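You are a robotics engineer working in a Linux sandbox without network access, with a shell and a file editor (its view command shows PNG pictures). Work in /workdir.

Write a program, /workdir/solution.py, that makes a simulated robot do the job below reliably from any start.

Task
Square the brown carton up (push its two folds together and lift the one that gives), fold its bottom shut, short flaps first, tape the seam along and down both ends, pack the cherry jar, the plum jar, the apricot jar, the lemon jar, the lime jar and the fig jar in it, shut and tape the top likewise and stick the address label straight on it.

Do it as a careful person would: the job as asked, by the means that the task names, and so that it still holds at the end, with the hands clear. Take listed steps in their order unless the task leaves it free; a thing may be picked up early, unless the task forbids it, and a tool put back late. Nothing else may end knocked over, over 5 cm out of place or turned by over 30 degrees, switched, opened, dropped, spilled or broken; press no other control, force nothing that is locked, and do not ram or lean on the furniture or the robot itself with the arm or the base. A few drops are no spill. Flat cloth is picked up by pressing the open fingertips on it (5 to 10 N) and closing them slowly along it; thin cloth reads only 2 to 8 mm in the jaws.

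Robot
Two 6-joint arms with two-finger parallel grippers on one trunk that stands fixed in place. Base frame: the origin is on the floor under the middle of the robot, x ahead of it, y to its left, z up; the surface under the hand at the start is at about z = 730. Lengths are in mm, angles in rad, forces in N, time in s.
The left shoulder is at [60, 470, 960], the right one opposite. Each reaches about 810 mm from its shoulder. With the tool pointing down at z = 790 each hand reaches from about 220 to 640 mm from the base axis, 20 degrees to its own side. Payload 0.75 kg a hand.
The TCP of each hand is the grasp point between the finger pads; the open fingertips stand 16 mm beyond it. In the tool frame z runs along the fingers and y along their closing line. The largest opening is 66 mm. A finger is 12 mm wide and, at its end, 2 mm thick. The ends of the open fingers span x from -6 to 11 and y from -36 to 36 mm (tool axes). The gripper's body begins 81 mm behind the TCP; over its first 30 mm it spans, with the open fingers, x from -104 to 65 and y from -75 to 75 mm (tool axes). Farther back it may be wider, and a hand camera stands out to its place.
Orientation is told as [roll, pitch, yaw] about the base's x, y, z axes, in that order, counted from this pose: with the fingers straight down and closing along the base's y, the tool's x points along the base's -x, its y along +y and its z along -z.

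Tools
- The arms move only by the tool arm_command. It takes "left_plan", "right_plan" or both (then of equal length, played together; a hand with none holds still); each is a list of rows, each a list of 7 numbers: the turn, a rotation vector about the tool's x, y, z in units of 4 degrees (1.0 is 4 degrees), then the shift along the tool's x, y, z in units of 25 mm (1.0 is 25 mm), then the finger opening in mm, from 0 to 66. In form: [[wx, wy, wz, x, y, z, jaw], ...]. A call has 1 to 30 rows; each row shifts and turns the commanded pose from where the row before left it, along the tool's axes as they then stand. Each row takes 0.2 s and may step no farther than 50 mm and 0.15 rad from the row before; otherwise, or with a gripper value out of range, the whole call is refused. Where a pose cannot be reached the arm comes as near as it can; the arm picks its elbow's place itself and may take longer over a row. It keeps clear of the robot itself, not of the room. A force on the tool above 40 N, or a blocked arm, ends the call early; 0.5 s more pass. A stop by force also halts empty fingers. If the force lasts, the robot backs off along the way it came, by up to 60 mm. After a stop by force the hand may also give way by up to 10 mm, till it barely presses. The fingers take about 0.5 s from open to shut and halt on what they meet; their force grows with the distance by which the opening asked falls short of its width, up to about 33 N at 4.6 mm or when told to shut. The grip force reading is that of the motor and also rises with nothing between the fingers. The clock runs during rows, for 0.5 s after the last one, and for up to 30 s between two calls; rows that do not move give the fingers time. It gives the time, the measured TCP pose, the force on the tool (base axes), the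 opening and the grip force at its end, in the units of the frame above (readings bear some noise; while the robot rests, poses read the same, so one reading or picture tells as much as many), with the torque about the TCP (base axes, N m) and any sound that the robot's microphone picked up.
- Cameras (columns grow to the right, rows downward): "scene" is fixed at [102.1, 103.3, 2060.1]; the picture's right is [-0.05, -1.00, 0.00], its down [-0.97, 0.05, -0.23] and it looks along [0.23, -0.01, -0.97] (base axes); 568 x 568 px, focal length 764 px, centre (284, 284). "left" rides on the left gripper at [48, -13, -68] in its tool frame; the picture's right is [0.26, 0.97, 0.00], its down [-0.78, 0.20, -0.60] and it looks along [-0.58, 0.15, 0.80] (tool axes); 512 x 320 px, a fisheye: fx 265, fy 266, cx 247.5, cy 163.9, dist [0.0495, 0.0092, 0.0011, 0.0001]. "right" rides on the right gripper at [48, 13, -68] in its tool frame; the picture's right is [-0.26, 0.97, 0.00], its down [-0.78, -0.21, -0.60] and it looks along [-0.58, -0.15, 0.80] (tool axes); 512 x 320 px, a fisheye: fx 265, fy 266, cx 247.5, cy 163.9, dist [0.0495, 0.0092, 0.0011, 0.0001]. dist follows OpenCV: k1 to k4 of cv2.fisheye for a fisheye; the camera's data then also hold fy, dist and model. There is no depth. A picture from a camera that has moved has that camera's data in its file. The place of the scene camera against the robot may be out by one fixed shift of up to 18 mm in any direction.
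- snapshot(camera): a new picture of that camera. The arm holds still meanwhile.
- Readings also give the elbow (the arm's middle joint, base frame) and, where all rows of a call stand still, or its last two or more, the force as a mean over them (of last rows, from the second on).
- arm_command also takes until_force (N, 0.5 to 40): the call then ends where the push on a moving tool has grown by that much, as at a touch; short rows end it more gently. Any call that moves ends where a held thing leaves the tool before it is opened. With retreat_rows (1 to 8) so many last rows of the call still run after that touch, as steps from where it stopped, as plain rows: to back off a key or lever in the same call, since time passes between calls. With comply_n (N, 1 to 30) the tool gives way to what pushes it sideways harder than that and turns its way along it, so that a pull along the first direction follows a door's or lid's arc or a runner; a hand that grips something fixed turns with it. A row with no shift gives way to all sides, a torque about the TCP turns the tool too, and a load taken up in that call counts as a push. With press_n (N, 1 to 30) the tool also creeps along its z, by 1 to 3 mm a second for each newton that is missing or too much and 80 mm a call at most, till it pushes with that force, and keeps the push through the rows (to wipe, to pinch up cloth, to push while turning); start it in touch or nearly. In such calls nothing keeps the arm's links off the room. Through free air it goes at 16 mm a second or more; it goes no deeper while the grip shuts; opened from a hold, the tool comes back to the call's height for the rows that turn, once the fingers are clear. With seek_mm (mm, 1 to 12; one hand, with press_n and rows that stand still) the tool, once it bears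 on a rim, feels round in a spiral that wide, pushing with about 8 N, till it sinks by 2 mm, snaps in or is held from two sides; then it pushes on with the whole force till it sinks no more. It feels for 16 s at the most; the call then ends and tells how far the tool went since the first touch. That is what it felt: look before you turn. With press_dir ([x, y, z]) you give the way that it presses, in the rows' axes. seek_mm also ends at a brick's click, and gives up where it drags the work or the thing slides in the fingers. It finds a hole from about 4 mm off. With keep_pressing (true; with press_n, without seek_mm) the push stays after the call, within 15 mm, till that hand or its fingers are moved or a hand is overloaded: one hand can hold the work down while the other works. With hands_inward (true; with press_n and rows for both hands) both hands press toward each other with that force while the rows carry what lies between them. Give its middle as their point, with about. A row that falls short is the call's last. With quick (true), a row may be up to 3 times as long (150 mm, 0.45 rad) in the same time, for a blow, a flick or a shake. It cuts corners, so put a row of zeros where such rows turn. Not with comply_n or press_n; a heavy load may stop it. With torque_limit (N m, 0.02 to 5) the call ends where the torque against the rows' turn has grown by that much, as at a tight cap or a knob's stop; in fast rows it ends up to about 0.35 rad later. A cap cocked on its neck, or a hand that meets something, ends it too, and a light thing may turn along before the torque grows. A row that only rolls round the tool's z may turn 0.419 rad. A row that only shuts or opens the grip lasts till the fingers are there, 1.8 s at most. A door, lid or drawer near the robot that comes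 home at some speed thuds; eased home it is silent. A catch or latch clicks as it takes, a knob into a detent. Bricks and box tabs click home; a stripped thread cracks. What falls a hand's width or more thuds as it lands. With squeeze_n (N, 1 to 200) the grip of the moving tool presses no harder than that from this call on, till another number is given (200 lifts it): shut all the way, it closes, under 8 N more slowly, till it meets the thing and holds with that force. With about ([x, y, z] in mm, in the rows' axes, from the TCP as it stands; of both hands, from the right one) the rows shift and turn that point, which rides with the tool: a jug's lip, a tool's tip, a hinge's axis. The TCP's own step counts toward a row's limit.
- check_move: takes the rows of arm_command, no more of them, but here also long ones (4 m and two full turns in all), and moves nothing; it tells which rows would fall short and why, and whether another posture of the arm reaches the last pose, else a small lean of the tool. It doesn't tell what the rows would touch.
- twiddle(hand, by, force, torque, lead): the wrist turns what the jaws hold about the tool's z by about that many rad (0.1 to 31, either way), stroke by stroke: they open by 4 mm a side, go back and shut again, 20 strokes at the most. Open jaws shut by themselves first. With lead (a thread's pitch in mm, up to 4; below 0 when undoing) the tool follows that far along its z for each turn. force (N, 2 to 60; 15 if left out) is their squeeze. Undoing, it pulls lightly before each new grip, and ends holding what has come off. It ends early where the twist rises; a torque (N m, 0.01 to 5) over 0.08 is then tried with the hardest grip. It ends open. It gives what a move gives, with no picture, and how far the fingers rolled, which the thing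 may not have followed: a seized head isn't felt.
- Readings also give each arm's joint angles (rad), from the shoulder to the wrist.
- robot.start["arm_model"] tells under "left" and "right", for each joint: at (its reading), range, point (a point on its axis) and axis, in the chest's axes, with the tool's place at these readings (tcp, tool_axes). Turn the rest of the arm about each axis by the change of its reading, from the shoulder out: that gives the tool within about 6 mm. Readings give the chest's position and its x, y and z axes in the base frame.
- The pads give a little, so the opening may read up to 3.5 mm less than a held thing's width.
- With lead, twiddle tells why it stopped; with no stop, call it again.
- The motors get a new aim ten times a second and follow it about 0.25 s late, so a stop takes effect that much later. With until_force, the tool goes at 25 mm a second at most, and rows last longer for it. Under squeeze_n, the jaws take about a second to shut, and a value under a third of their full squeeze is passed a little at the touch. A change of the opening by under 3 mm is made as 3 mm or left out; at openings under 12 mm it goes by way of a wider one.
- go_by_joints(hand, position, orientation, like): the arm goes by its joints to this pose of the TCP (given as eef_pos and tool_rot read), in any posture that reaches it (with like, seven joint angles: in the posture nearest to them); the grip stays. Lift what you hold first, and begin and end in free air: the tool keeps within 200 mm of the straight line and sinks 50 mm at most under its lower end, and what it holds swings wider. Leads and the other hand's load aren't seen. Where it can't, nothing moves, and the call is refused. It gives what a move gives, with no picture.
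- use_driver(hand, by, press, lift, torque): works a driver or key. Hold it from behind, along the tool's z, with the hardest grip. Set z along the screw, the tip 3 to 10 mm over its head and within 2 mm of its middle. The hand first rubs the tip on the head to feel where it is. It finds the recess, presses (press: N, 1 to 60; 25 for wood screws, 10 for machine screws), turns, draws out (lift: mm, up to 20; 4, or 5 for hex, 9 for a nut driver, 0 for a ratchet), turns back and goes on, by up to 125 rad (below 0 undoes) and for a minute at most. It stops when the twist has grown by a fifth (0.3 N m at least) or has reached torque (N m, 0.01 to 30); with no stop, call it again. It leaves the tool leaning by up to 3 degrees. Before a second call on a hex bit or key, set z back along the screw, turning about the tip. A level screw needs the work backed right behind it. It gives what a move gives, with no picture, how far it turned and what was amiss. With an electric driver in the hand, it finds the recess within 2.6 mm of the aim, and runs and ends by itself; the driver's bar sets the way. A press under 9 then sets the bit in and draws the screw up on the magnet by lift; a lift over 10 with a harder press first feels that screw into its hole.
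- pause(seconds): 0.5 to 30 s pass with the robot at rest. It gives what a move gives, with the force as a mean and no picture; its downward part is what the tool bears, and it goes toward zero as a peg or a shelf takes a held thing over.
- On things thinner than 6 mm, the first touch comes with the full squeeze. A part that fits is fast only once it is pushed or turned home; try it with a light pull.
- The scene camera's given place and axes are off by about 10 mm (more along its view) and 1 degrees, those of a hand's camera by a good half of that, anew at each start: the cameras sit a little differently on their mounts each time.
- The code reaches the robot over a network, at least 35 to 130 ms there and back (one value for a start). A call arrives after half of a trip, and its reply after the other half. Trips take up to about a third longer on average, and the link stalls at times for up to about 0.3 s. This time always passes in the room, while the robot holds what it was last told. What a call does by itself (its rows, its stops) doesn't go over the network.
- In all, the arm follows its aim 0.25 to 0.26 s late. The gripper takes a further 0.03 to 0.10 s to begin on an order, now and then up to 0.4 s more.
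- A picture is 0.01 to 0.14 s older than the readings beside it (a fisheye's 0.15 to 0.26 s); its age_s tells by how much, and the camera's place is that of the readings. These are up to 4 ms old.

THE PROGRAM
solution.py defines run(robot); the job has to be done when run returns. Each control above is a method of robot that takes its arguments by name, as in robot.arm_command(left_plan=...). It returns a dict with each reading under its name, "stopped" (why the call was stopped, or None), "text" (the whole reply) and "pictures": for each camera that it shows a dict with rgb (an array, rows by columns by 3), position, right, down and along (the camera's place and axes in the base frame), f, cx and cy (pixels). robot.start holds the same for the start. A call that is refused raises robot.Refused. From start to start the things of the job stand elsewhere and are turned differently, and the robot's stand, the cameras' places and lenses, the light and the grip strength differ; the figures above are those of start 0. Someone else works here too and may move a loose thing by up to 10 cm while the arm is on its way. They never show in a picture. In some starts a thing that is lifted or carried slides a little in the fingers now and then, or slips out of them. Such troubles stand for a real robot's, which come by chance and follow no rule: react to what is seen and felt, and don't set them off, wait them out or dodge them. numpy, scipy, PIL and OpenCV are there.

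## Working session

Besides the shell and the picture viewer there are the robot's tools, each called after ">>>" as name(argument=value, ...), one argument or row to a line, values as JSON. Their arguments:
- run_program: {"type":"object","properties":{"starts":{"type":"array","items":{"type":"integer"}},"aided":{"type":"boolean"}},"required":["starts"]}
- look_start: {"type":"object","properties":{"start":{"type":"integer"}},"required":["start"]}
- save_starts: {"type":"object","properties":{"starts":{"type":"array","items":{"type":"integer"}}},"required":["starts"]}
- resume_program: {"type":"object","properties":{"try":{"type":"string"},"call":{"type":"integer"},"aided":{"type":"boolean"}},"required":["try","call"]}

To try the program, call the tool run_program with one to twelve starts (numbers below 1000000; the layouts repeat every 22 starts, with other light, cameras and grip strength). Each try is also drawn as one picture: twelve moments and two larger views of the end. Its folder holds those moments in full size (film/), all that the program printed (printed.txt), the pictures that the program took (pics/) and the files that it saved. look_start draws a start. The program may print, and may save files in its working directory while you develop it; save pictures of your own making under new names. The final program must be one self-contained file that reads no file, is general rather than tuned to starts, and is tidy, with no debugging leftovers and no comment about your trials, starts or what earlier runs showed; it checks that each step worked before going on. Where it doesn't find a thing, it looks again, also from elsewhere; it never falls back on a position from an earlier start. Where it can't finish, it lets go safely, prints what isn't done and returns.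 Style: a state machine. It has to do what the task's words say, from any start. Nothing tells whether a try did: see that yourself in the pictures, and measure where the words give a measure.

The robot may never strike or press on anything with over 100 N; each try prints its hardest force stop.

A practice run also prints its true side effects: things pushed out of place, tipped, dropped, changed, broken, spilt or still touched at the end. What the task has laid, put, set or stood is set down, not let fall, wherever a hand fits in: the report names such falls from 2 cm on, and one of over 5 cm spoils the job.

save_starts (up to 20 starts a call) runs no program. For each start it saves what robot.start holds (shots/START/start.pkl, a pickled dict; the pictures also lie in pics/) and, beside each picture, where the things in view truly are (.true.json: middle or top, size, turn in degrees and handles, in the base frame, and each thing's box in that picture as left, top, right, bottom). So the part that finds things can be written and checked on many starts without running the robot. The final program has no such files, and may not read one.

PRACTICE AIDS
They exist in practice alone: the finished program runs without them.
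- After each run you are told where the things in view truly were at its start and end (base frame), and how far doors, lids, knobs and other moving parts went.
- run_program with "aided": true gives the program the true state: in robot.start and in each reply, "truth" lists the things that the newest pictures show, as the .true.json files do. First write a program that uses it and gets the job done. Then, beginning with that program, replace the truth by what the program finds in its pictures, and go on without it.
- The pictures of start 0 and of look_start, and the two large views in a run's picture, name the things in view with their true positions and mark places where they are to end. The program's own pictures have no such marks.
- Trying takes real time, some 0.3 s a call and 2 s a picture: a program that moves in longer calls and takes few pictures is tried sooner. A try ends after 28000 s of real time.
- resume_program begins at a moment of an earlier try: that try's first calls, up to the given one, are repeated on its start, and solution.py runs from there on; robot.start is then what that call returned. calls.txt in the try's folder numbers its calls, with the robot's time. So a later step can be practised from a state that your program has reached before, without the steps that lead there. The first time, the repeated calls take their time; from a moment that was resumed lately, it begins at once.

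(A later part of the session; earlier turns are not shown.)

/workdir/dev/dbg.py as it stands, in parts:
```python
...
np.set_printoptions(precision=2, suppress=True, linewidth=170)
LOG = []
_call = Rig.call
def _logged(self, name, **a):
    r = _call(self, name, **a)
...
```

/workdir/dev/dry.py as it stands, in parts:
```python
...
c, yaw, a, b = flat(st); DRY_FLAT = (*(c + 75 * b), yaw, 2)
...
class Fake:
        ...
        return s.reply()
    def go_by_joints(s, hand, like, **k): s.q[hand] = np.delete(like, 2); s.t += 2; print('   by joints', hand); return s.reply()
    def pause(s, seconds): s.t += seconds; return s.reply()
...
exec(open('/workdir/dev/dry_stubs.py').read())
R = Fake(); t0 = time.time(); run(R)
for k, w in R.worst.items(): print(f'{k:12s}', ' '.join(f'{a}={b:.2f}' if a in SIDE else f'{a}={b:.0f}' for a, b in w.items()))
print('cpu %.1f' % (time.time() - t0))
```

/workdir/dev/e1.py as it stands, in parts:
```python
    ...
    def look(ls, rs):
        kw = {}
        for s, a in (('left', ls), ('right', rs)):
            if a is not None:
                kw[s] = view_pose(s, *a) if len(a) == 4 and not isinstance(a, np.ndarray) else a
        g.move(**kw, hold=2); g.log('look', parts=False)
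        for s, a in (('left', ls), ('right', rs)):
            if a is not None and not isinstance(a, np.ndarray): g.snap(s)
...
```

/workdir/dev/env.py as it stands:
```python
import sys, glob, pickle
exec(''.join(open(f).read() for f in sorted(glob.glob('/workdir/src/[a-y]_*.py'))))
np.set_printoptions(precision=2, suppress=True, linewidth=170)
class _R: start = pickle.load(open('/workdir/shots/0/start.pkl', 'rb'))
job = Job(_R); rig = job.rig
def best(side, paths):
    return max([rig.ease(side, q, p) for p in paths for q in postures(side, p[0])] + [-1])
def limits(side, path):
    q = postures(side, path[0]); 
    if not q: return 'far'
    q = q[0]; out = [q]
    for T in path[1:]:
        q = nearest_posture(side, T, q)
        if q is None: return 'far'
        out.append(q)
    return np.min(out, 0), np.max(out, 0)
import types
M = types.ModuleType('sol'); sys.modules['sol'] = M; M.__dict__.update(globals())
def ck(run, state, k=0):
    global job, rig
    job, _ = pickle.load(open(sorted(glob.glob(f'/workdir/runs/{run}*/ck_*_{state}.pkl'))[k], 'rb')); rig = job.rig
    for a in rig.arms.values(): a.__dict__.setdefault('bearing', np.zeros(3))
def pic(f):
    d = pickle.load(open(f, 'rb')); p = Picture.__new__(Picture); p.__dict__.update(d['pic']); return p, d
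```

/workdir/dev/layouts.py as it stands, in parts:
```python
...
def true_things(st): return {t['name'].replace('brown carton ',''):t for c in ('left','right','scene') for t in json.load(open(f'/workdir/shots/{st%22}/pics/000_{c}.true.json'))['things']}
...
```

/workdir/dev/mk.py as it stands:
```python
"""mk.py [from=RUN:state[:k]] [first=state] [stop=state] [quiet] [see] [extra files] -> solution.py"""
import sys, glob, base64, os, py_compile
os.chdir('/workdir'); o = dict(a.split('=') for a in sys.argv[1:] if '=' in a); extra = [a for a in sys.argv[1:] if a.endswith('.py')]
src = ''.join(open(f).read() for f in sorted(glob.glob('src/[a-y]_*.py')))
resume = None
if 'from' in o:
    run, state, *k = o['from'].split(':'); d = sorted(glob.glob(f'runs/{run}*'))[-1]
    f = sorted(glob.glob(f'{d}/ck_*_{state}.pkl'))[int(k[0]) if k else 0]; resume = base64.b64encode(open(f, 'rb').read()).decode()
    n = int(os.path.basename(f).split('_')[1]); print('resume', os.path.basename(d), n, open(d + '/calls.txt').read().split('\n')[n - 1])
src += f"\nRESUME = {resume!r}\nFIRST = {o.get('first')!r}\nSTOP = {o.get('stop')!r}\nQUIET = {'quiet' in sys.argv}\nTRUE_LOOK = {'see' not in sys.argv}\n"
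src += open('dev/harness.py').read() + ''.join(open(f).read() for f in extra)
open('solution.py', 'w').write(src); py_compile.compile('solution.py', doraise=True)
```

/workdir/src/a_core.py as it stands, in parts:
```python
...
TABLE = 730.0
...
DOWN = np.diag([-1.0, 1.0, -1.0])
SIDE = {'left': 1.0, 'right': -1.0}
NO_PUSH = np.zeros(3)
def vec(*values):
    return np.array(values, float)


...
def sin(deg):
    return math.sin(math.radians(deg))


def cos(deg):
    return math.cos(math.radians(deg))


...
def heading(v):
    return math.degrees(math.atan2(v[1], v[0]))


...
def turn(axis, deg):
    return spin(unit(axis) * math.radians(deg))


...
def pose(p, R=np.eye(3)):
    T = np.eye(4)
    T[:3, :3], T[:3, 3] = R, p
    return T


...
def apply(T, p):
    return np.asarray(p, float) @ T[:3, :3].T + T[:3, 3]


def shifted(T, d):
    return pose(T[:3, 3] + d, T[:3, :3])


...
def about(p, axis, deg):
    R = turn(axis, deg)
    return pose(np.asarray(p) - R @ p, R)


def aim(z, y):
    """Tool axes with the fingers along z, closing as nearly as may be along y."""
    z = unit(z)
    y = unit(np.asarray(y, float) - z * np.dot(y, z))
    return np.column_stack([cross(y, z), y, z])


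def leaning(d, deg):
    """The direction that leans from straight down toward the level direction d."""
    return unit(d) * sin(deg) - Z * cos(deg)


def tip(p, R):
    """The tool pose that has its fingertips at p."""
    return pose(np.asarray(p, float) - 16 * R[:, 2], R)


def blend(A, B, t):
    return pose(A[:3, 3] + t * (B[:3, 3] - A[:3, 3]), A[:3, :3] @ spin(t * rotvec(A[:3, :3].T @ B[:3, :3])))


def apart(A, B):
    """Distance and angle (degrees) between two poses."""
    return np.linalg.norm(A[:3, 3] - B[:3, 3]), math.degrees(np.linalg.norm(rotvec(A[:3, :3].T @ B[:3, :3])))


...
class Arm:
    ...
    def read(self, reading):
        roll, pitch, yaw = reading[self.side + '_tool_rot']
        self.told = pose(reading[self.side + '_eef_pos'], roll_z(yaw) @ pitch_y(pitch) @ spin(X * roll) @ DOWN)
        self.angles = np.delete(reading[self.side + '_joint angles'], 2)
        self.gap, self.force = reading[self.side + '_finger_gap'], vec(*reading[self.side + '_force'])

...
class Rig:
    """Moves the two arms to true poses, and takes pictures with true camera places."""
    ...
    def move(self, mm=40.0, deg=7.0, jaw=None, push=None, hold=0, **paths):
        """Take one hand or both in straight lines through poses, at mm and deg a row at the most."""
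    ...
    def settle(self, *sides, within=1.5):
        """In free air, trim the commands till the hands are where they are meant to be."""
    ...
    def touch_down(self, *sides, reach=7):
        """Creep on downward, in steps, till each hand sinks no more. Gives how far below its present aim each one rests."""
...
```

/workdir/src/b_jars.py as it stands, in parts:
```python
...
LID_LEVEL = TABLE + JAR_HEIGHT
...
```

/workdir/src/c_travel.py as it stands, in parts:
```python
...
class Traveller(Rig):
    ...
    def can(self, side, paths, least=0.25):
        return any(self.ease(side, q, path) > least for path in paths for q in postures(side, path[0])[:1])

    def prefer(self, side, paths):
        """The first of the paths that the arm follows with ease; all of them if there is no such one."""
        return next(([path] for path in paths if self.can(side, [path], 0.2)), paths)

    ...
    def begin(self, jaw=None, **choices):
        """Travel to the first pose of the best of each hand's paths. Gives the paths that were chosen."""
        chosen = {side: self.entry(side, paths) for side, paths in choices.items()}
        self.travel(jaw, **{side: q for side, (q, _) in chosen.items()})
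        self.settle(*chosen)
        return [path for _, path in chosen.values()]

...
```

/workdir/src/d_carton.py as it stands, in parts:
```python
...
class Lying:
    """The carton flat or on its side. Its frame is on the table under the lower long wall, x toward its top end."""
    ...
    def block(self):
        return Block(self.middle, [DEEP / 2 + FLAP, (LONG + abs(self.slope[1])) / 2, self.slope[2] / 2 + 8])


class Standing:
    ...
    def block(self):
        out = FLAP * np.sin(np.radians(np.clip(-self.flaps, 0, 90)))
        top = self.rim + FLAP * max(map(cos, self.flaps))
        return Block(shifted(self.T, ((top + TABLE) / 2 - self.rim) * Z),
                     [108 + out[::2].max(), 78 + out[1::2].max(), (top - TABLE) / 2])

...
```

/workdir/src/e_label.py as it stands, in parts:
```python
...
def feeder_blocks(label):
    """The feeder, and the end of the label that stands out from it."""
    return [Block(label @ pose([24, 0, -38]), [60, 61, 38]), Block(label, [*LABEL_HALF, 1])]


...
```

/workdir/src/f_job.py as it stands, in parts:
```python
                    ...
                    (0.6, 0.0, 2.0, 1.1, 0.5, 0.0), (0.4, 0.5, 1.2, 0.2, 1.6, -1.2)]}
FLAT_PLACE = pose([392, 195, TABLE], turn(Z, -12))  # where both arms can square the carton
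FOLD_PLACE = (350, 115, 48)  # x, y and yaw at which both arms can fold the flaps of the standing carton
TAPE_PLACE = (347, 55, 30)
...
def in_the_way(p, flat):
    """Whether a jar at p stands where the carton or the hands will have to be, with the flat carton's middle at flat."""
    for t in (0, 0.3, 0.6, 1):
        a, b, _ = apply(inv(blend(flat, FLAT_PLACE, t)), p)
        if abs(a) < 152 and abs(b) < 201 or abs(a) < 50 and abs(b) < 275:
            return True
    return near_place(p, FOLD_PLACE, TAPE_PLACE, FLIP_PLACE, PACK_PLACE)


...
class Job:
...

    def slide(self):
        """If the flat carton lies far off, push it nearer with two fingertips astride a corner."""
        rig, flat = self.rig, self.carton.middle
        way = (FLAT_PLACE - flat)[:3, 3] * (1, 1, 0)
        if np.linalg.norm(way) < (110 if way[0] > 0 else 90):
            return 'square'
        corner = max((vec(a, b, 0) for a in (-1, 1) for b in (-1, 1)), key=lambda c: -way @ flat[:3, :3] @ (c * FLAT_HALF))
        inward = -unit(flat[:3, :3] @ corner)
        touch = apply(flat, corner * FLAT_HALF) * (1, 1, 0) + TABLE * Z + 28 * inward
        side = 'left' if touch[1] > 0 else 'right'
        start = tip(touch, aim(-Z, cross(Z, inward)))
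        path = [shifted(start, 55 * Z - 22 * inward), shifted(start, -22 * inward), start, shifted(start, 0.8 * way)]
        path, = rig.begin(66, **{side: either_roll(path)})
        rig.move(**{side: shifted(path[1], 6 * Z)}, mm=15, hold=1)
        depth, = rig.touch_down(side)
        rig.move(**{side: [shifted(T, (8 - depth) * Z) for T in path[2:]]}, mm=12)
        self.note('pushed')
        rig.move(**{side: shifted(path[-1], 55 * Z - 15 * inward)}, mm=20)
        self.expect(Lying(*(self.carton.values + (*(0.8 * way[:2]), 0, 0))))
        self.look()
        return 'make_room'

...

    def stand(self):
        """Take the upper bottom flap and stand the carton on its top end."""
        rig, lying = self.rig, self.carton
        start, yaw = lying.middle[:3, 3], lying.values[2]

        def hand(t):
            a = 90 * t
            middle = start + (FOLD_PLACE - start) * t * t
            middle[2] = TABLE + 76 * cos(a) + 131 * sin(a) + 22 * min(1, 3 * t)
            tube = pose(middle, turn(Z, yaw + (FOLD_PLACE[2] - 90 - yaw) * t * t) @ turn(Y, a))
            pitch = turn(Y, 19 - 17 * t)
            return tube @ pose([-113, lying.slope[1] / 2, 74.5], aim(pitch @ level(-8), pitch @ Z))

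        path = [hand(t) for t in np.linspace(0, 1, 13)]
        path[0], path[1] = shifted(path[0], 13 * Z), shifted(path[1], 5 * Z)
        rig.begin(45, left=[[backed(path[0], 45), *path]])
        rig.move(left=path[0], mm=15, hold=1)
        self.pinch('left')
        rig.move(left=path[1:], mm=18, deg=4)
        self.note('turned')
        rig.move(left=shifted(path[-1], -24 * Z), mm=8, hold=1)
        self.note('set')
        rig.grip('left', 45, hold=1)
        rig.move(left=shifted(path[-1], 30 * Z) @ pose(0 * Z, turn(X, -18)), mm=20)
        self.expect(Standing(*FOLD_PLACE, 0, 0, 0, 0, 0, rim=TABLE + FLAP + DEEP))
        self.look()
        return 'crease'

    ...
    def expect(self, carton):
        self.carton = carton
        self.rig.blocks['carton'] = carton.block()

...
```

```bash
cd /workdir && python3 - <<'E'
s=open('src/f_job.py').read()
a=s.index("    def slide(self):"); b=s.index("    def stand(self):")
s=s[:a]+'''    def slide_paths(self, side, goal):
        """A hand's ways as it presses on its half of the flat carton and takes that to the goal."""
        s, paths = SIDE[side], []
        for lean in (5, 18, 30):
            press = tip([0, 135 * s, 7 - 2 * s], aim(leaning(-s * Y, lean), -s * X))
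            path = [blend(self.carton.middle, goal, t) @ press for t in (0, 0.5, 1)]
            paths.append([shifted(path[0], 60 * Z), *path, shifted(path[-1], 50 * Z)])
        return self.rig.prefer(side, paths)

    def slide(self):
        """Bring the flat carton to where it is squared. Beyond the right hand's reach, the left one first draws it nearer."""
        rig, flat = self.rig, self.carton.middle
        distance, angle = apart(flat, FLAT_PLACE)
        if distance < 22 and angle < 7:
            return 'square'
        both = rig.can('right', self.slide_paths('right', FLAT_PLACE), 0.2)
        sides, goal = (SIDE, FLAT_PLACE) if both else (['left'], shifted(flat, 0.6 * (FLAT_PLACE - flat)[:3, 3]))
        paths = dict(zip(sides, rig.begin(50, **{side: self.slide_paths(side, goal) for side in sides})))
        rig.move(**{side: shifted(path[1], 6 * Z) for side, path in paths.items()}, mm=18)
        rig.move(**{side: [path[1]] * 2 for side, path in paths.items()}, push=-8 * Z)
        self.note('pressed')
        rig.move(**{side: path[2:4] for side, path in paths.items()}, mm=12, deg=3, hold=1)
        self.note('slid')
        rig.move(**{side: path[4] for side, path in paths.items()}, mm=20, push=NO_PUSH)
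        self.expect(Lying(*apply(goal, 75 * Y)[:2], heading(goal[:3, 0]), 2))
        self.look()
        return 'make_room'

    def square(self):
        """Push the folds together, lift the one that gives, and bend the walls well past square so that they stay.

        The flat carton buckles only if it is pushed between its two layers. So each hand stands on the table,
        leaning such that the edge of its inner fingertip is as high as the middle of its fold.
        """
        rig, found = self.rig, self.carton.T
        gap, inward = (12, 10, 14)[self.tries % 3], -found[:3, 1]
        edges, raised = {'left': vec(0, -2, 16), 'right': vec(0, gap / 2 + 2, 16)}, dict.fromkeys(SIDE, 0)

        def hands(opening, left_in, right_in, leans=(30, 28), left_up=0, right_up=150, lift=0, tilt=0):
            frame, wall = blend(found, OPENED_PLACE, min(max(opening - 30, 0) / 45, 1)), vec(0, -cos(opening), sin(opening))
            left = (105 - left_in) * Y + left_up * wall + (2 + lift) * Z
            right = apply(about(left, X, -tilt), (right_in - 105) * Y + right_up * wall + (gap + 4) * sin(28) * Z)
            return {side: frame @ pose(point + raised[side] * Z, turn(X, -SIDE[side] * lean) @ DOWN) @ pose(-edges[side])
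                    for side, point, lean in zip(SIDE, (left, right), leans)}

        def through(*stages):
            return {side: [stage[side] for stage in stages] for side in SIDE}

        def span():
            return np.linalg.norm(apply(rig['left'].at, edges['left']) - apply(rig['right'].at, edges['right']))

        def squeeze(left, right):
            return {'left': left * inward, 'right': -right * inward}

        later = [(32, 3, 3, (32, 30), 0, 148, 5), (55, 3, 3, (42, 38), 0, 146, 8), (70, 1, 3, (52, 45), 12, 143, 8),
                 (84, -2, -2, (62, 45), 42, 141), (100, 0, 0, (68, 45), 55, 140), (120, 0, 0, (70, 45), 60, 140)]
        outside = hands(0, -14, -12)
        rig.begin({'left': 0, 'right': gap}, **{side: [[shifted(path[0], 60 * Z), *path]]
                                                for side, path in through(outside, *[hands(*stage) for stage in later]).items()})
        rig.move(**{side: shifted(T, 6 * Z) for side, T in outside.items()}, mm=15, hold=1)
        left_depth, right_depth = rig.touch_down(*SIDE)
        raised.update(left=7.5 - left_depth, right=6 - right_depth)
        self.note('down')
        rig.move(left=[hands(0, -14, -12, lift=3)['left'], hands(0, -7, -12)['left']], mm=8, hold=1)
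        rig.settle('left', within=0.8)
        self.note('near')
        rig.move(left=hands(0, 20, -12)['left'], mm=5, hold=1)
        self.note('touch')
        rig.move(**through(*[hands(0, 16, -12)] * 3), push=squeeze(14, 10))
        flat = span()
        self.note(f'squeezed {flat:.0f}')
        rig.move(**hands(0, 16, -12, tilt=11), mm=12, hold=1)
        self.note(f'lifted {span():.0f}')
        for force in (19, 24, 28):
            if flat - span() < 10:
                rig.move(left=[hands(0, 24, -12, lift=2)['left']] * 3, push=force * inward, hold=1)
                self.note(f'pushed {force} {span():.0f}')
        for stage in later:
            rig.move(**hands(*stage), mm=9, deg=4, push=squeeze(11, 11) if stage[0] < 60 else NO_PUSH)
            self.note(f'{stage[0]} {span():.0f}')
        left, right, across = rig['left'].aimed, rig['right'].aimed, OPENED_PLACE[:3, 1]
        rig.move(left=[shifted(left, 22 * across + 10 * Z), shifted(left, 90 * across + 110 * Z)], mm=25)
        rig.move(right=shifted(right, 30 * across - 35 * Z), mm=8, hold=10)
        self.note('135')
        rig.move(right=[shifted(right, b * across + z * Z) for b, z in ((20, -5), (-10, 30), (-50, 70), (-100, 110))], mm=10)
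        self.expect(Lying(*OPENED_PLACE[:2, 3], heading(OPENED_PLACE[:3, 0]), 88))
        self.look()
        return 'stand'

'''+s[b:]
s=s.replace("FLAT_PLACE = pose([392, 195, TABLE], turn(Z, -12))  # where both arms can square the carton\n","""FLAT_PLACE = pose([392, 135, TABLE + 2.6], turn(Z, -12))  # the middle of the flat carton where both arms can square it
OPENED_PLACE = pose([384, 156, TABLE], turn(Z, -12))
""")
s=s.replace("if abs(a) < 152 and abs(b) < 201 or abs(a) < 50 and abs(b) < 275:","if abs(a) < 160 and abs(b) < 209 or t == 1 and abs(a) < 50 and abs(b) < 285:")
open('src/f_job.py','w').write(s)
E
cat > dev/dry_stubs.py <<'E'
def _spots(self):
    lo = {21: -125, 3: -225, 14: -225}.get(st, -275); out = []; B = feeder_blocks(self.label)
    for x in range(260, 610, 15):
        for y in range(lo, 400, 15):
            p = vec(x, y, LID_LEVEL)
            if min(b.distance(p) for b in B) > 44 and self.carton.block().distance(vec(x, y, 735)) > 44: out.append(p)
    return out
Job.free_spots = _spots
def _fl(self):
    t = true_things(st).get('address label', {'centre': [600, -100, 805], 'yaw': -90}); self.label = pose(t['centre'], turn(Z, t['yaw'] + 90)); self.rig.blocks['feeder'] = feeder_blocks(self.label)[0]
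Job.find_label = _fl
Job.spot_jar = lambda self, picture, name: self.jars[name]
Rig.picture = lambda self, camera: None
Job.scene = None
_grip = Rig.grip
def _g(self, side, jaw, hold=0):
    _grip(self, side, 47 if jaw == 0 and self.state in ('make_room', 'pack', 'draw_near') else jaw, hold)
Rig.grip = _g
Rig.touch_down = lambda self, *sides, reach=0: [6] * len(sides)
_sj = Job.set_jar
def _sj2(self, side, path, jaw):
    R.moves = getattr(R, 'moves', 0) + 1; _sj(self, side, path, jaw)
Job.set_jar = _sj2
E
python3 - <<'E'
s=open('/workdir/dev/dry.py').read()
s=s[:s.index("for k, w in R.worst")]+'''if 'v' in sys.argv:
    for k, w in R.worst.items(): print(f'{k:12s}', ' '.join(f'{a}={b:.2f}' if a in SIDE else f'{a}={b:.0f}' for a, b in w.items()))
print(f"start {st}: {G.state} t={R.t:.0f} jar moves {getattr(R, 'moves', 0)} slides {LOG.count('slide')} cpu {time.time() - t0:.0f}", {k: (round(w['room']), round(w['arms'])) for k, w in R.worst.items() if w['room'] < -5 or w['arms'] < -10})
'''
s=s.replace("R = Fake()","LOG = []\n_log = lambda *a: LOG.append(str(a[0]).split()[0])\nR = Fake()").replace("; print('   by joints', hand)","")
open('/workdir/dev/dry.py','w').write(s)
E
python3 dev/mk.py; timeout 280 python3 dev/dry.py 7 v
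```

```text
(no output)
```

```bash
cd /workdir; sed -i 's/^LOG = \[\]/LOG = []; import faulthandler; faulthandler.dump_traceback_later(100, exit=True)/' dev/dry.py; timeout 120 python3 -u dev/dry.py 7 v 2>&1 | tail -20
```

```text
Timeout (0:01:40)!
Thread 0x00007f73554b0780 (most recent call first):
  File "solution.py", line 167 in chain
  File "solution.py", line 751 in arm_balls
  File "solution.py", line 769 in clearance
  File "solution.py", line 827 in <genexpr>
  File "solution.py", line 827 in cost
  File "solution.py", line 830 in route
  File "solution.py", line 862 in travel
  File "solution.py", line 1999 in _tr
  File "solution.py", line 874 in park
  File "solution.py", line 1942 in _true_look
  File "solution.py", line 1340 in slide
  File "solution.py", line 1969 in run
  File "/workdir/dev/dry.py", line 39 in <module>
```

```bash
cd /workdir && cat > /tmp/t4.py <<'E'
exec(open('/workdir/dev/env.py').read())
sys.path.insert(0,'/workdir/dev'); from layouts import flat
for st in range(22):
    c,yaw,a,b=flat(st); L=Lying(*(c+75*b),yaw,2); o=[]
    for side in SIDE:
      s=SIDE[side]
      for y in (-s*X, s*X, Y):
        r=[]
        for lean in (5,18,30):
            press = tip([0, 135 * s, 7 - 2 * s], aim(leaning(-s * Y, lean), y))
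            path = [blend(L.middle, FLAT_PLACE, t) @ press for t in (0, 0.5, 1)]
            r.append(int(100*rig.best(side,[shifted(path[0], 60 * Z), *path, shifted(path[-1], 50 * Z)])))
        o.append(r)
    print(st,c.round().astype(int),yaw,*o)
E
timeout 200 python3 /tmp/t4.py
```

```text
0 [407 180] 0.0 [35, 35, 35] [35, 35, 35] [35, 35, 35] [-100, 18, 26] [-100, 18, 26] [-100, 18, 26]
1 [393 171] -8.0 [35, 35, 35] [35, 35, 35] [35, 35, 35] [13, 30, 35] [13, 30, 35] [13, 30, 35]
2 [380 195] 0.0 [35, 35, 35] [35, 35, 35] [35, 35, 35] [-10, 19, 28] [-10, 19, 28] [-10, 19, 28]
3 [430 257] -13.0 [35, 35, 35] [35, 35, 35] [35, 35, 35] [-100, -100, 6] [-100, -100, 6] [-100, -100, 6]
4 [421 149] -12.0 [35, 35, 35] [35, 35, 35] [35, 35, 35] [17, 32, 35] [17, 32, 35] [17, 32, 35]
5 [426 176] 10.0 [35, 35, 35] [35, 35, 35] [35, 35, 35] [-100, -4, 9] [-100, -4, 9] [-100, -4, 9]
6 [380 195] 0.0 [35, 35, 35] [35, 35, 35] [35, 35, 35] [-10, 19, 28] [-10, 19, 28] [-10, 19, 28]
7 [352 175] -25.0 [35, 35, 35] [35, 35, 35] [35, 35, 35] [-12, -28, -70] [25, 35, 35] [25, 35, 35]
8 [373 210] -16.0 [35, 35, 35] [35, 35, 35] [35, 35, 35] [0, 15, 29] [0, 25, 34] [0, 25, 34]
9 [316 171] -2.0 [35, 35, 35] [35, 35, 35] [35, 35, 35] [27, 35, 35] [27, 35, 35] [27, 35, 35]
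10 [380 195] 0.0 [35, 35, 35] [35, 35, 35] [35, 35, 35] [-10, 19, 28] [-10, 19, 28] [-10, 19, 28]
11 [411 160] -17.0 [35, 35, 35] [35, 35, 35] [35, 35, 35] [17, 27, 35] [17, 33, 35] [17, 33, 35]
12 [380 195] 0.0 [35, 35, 35] [35, 35, 35] [35, 35, 35] [-10, 19, 28] [-10, 19, 28] [-10, 19, 28]
13 [300 166] 8.0 [35, 34, 31] [35, 35, 33] [35, 35, 35] [27, 35, 35] [27, 35, 35] [27, 35, 35]
14 [424 261] -38.0 [35, 35, 32] [35, 35, 32] [35, 35, 32] [-100, -100, -70] [-100, -100, 7] [-100, -100, 7]
15 [369 208] -36.0 [35, 35, 35] [35, 35, 35] [35, 35, 35] [-12, -28, -70] [2, 25, 31] [2, 25, 34]
16 [402 185] -22.0 [35, 35, 35] [35, 35, 35] [35, 35, 35] [3, 7, 17] [9, 29, 35] [9, 29, 35]
17 [361 184] -20.0 [35, 35, 35] [35, 35, 35] [35, 35, 35] [1, 5, 14] [19, 35, 35] [19, 35, 35]
18 [380 195] 0.0 [35, 35, 35] [35, 35, 35] [35, 35, 35] [-10, 19, 28] [-10, 19, 28] [-10, 19, 28]
19 [380 195] 0.0 [35, 35, 35] [35, 35, 35] [35, 35, 35] [-10, 19, 28] [-10, 19, 28] [-10, 19, 28]
20 [380 195] 0.0 [35, 35, 35] [35, 35, 35] [35, 35, 35] [-10, 19, 28] [-10, 19, 28] [-10, 19, 28]
21 [470 334] 16.0 [35, 35, 35] [35, 35, 35] [35, 35, 35] [-100, -100, -100] [-100, -100, -100] [-100, -100, -100]
```

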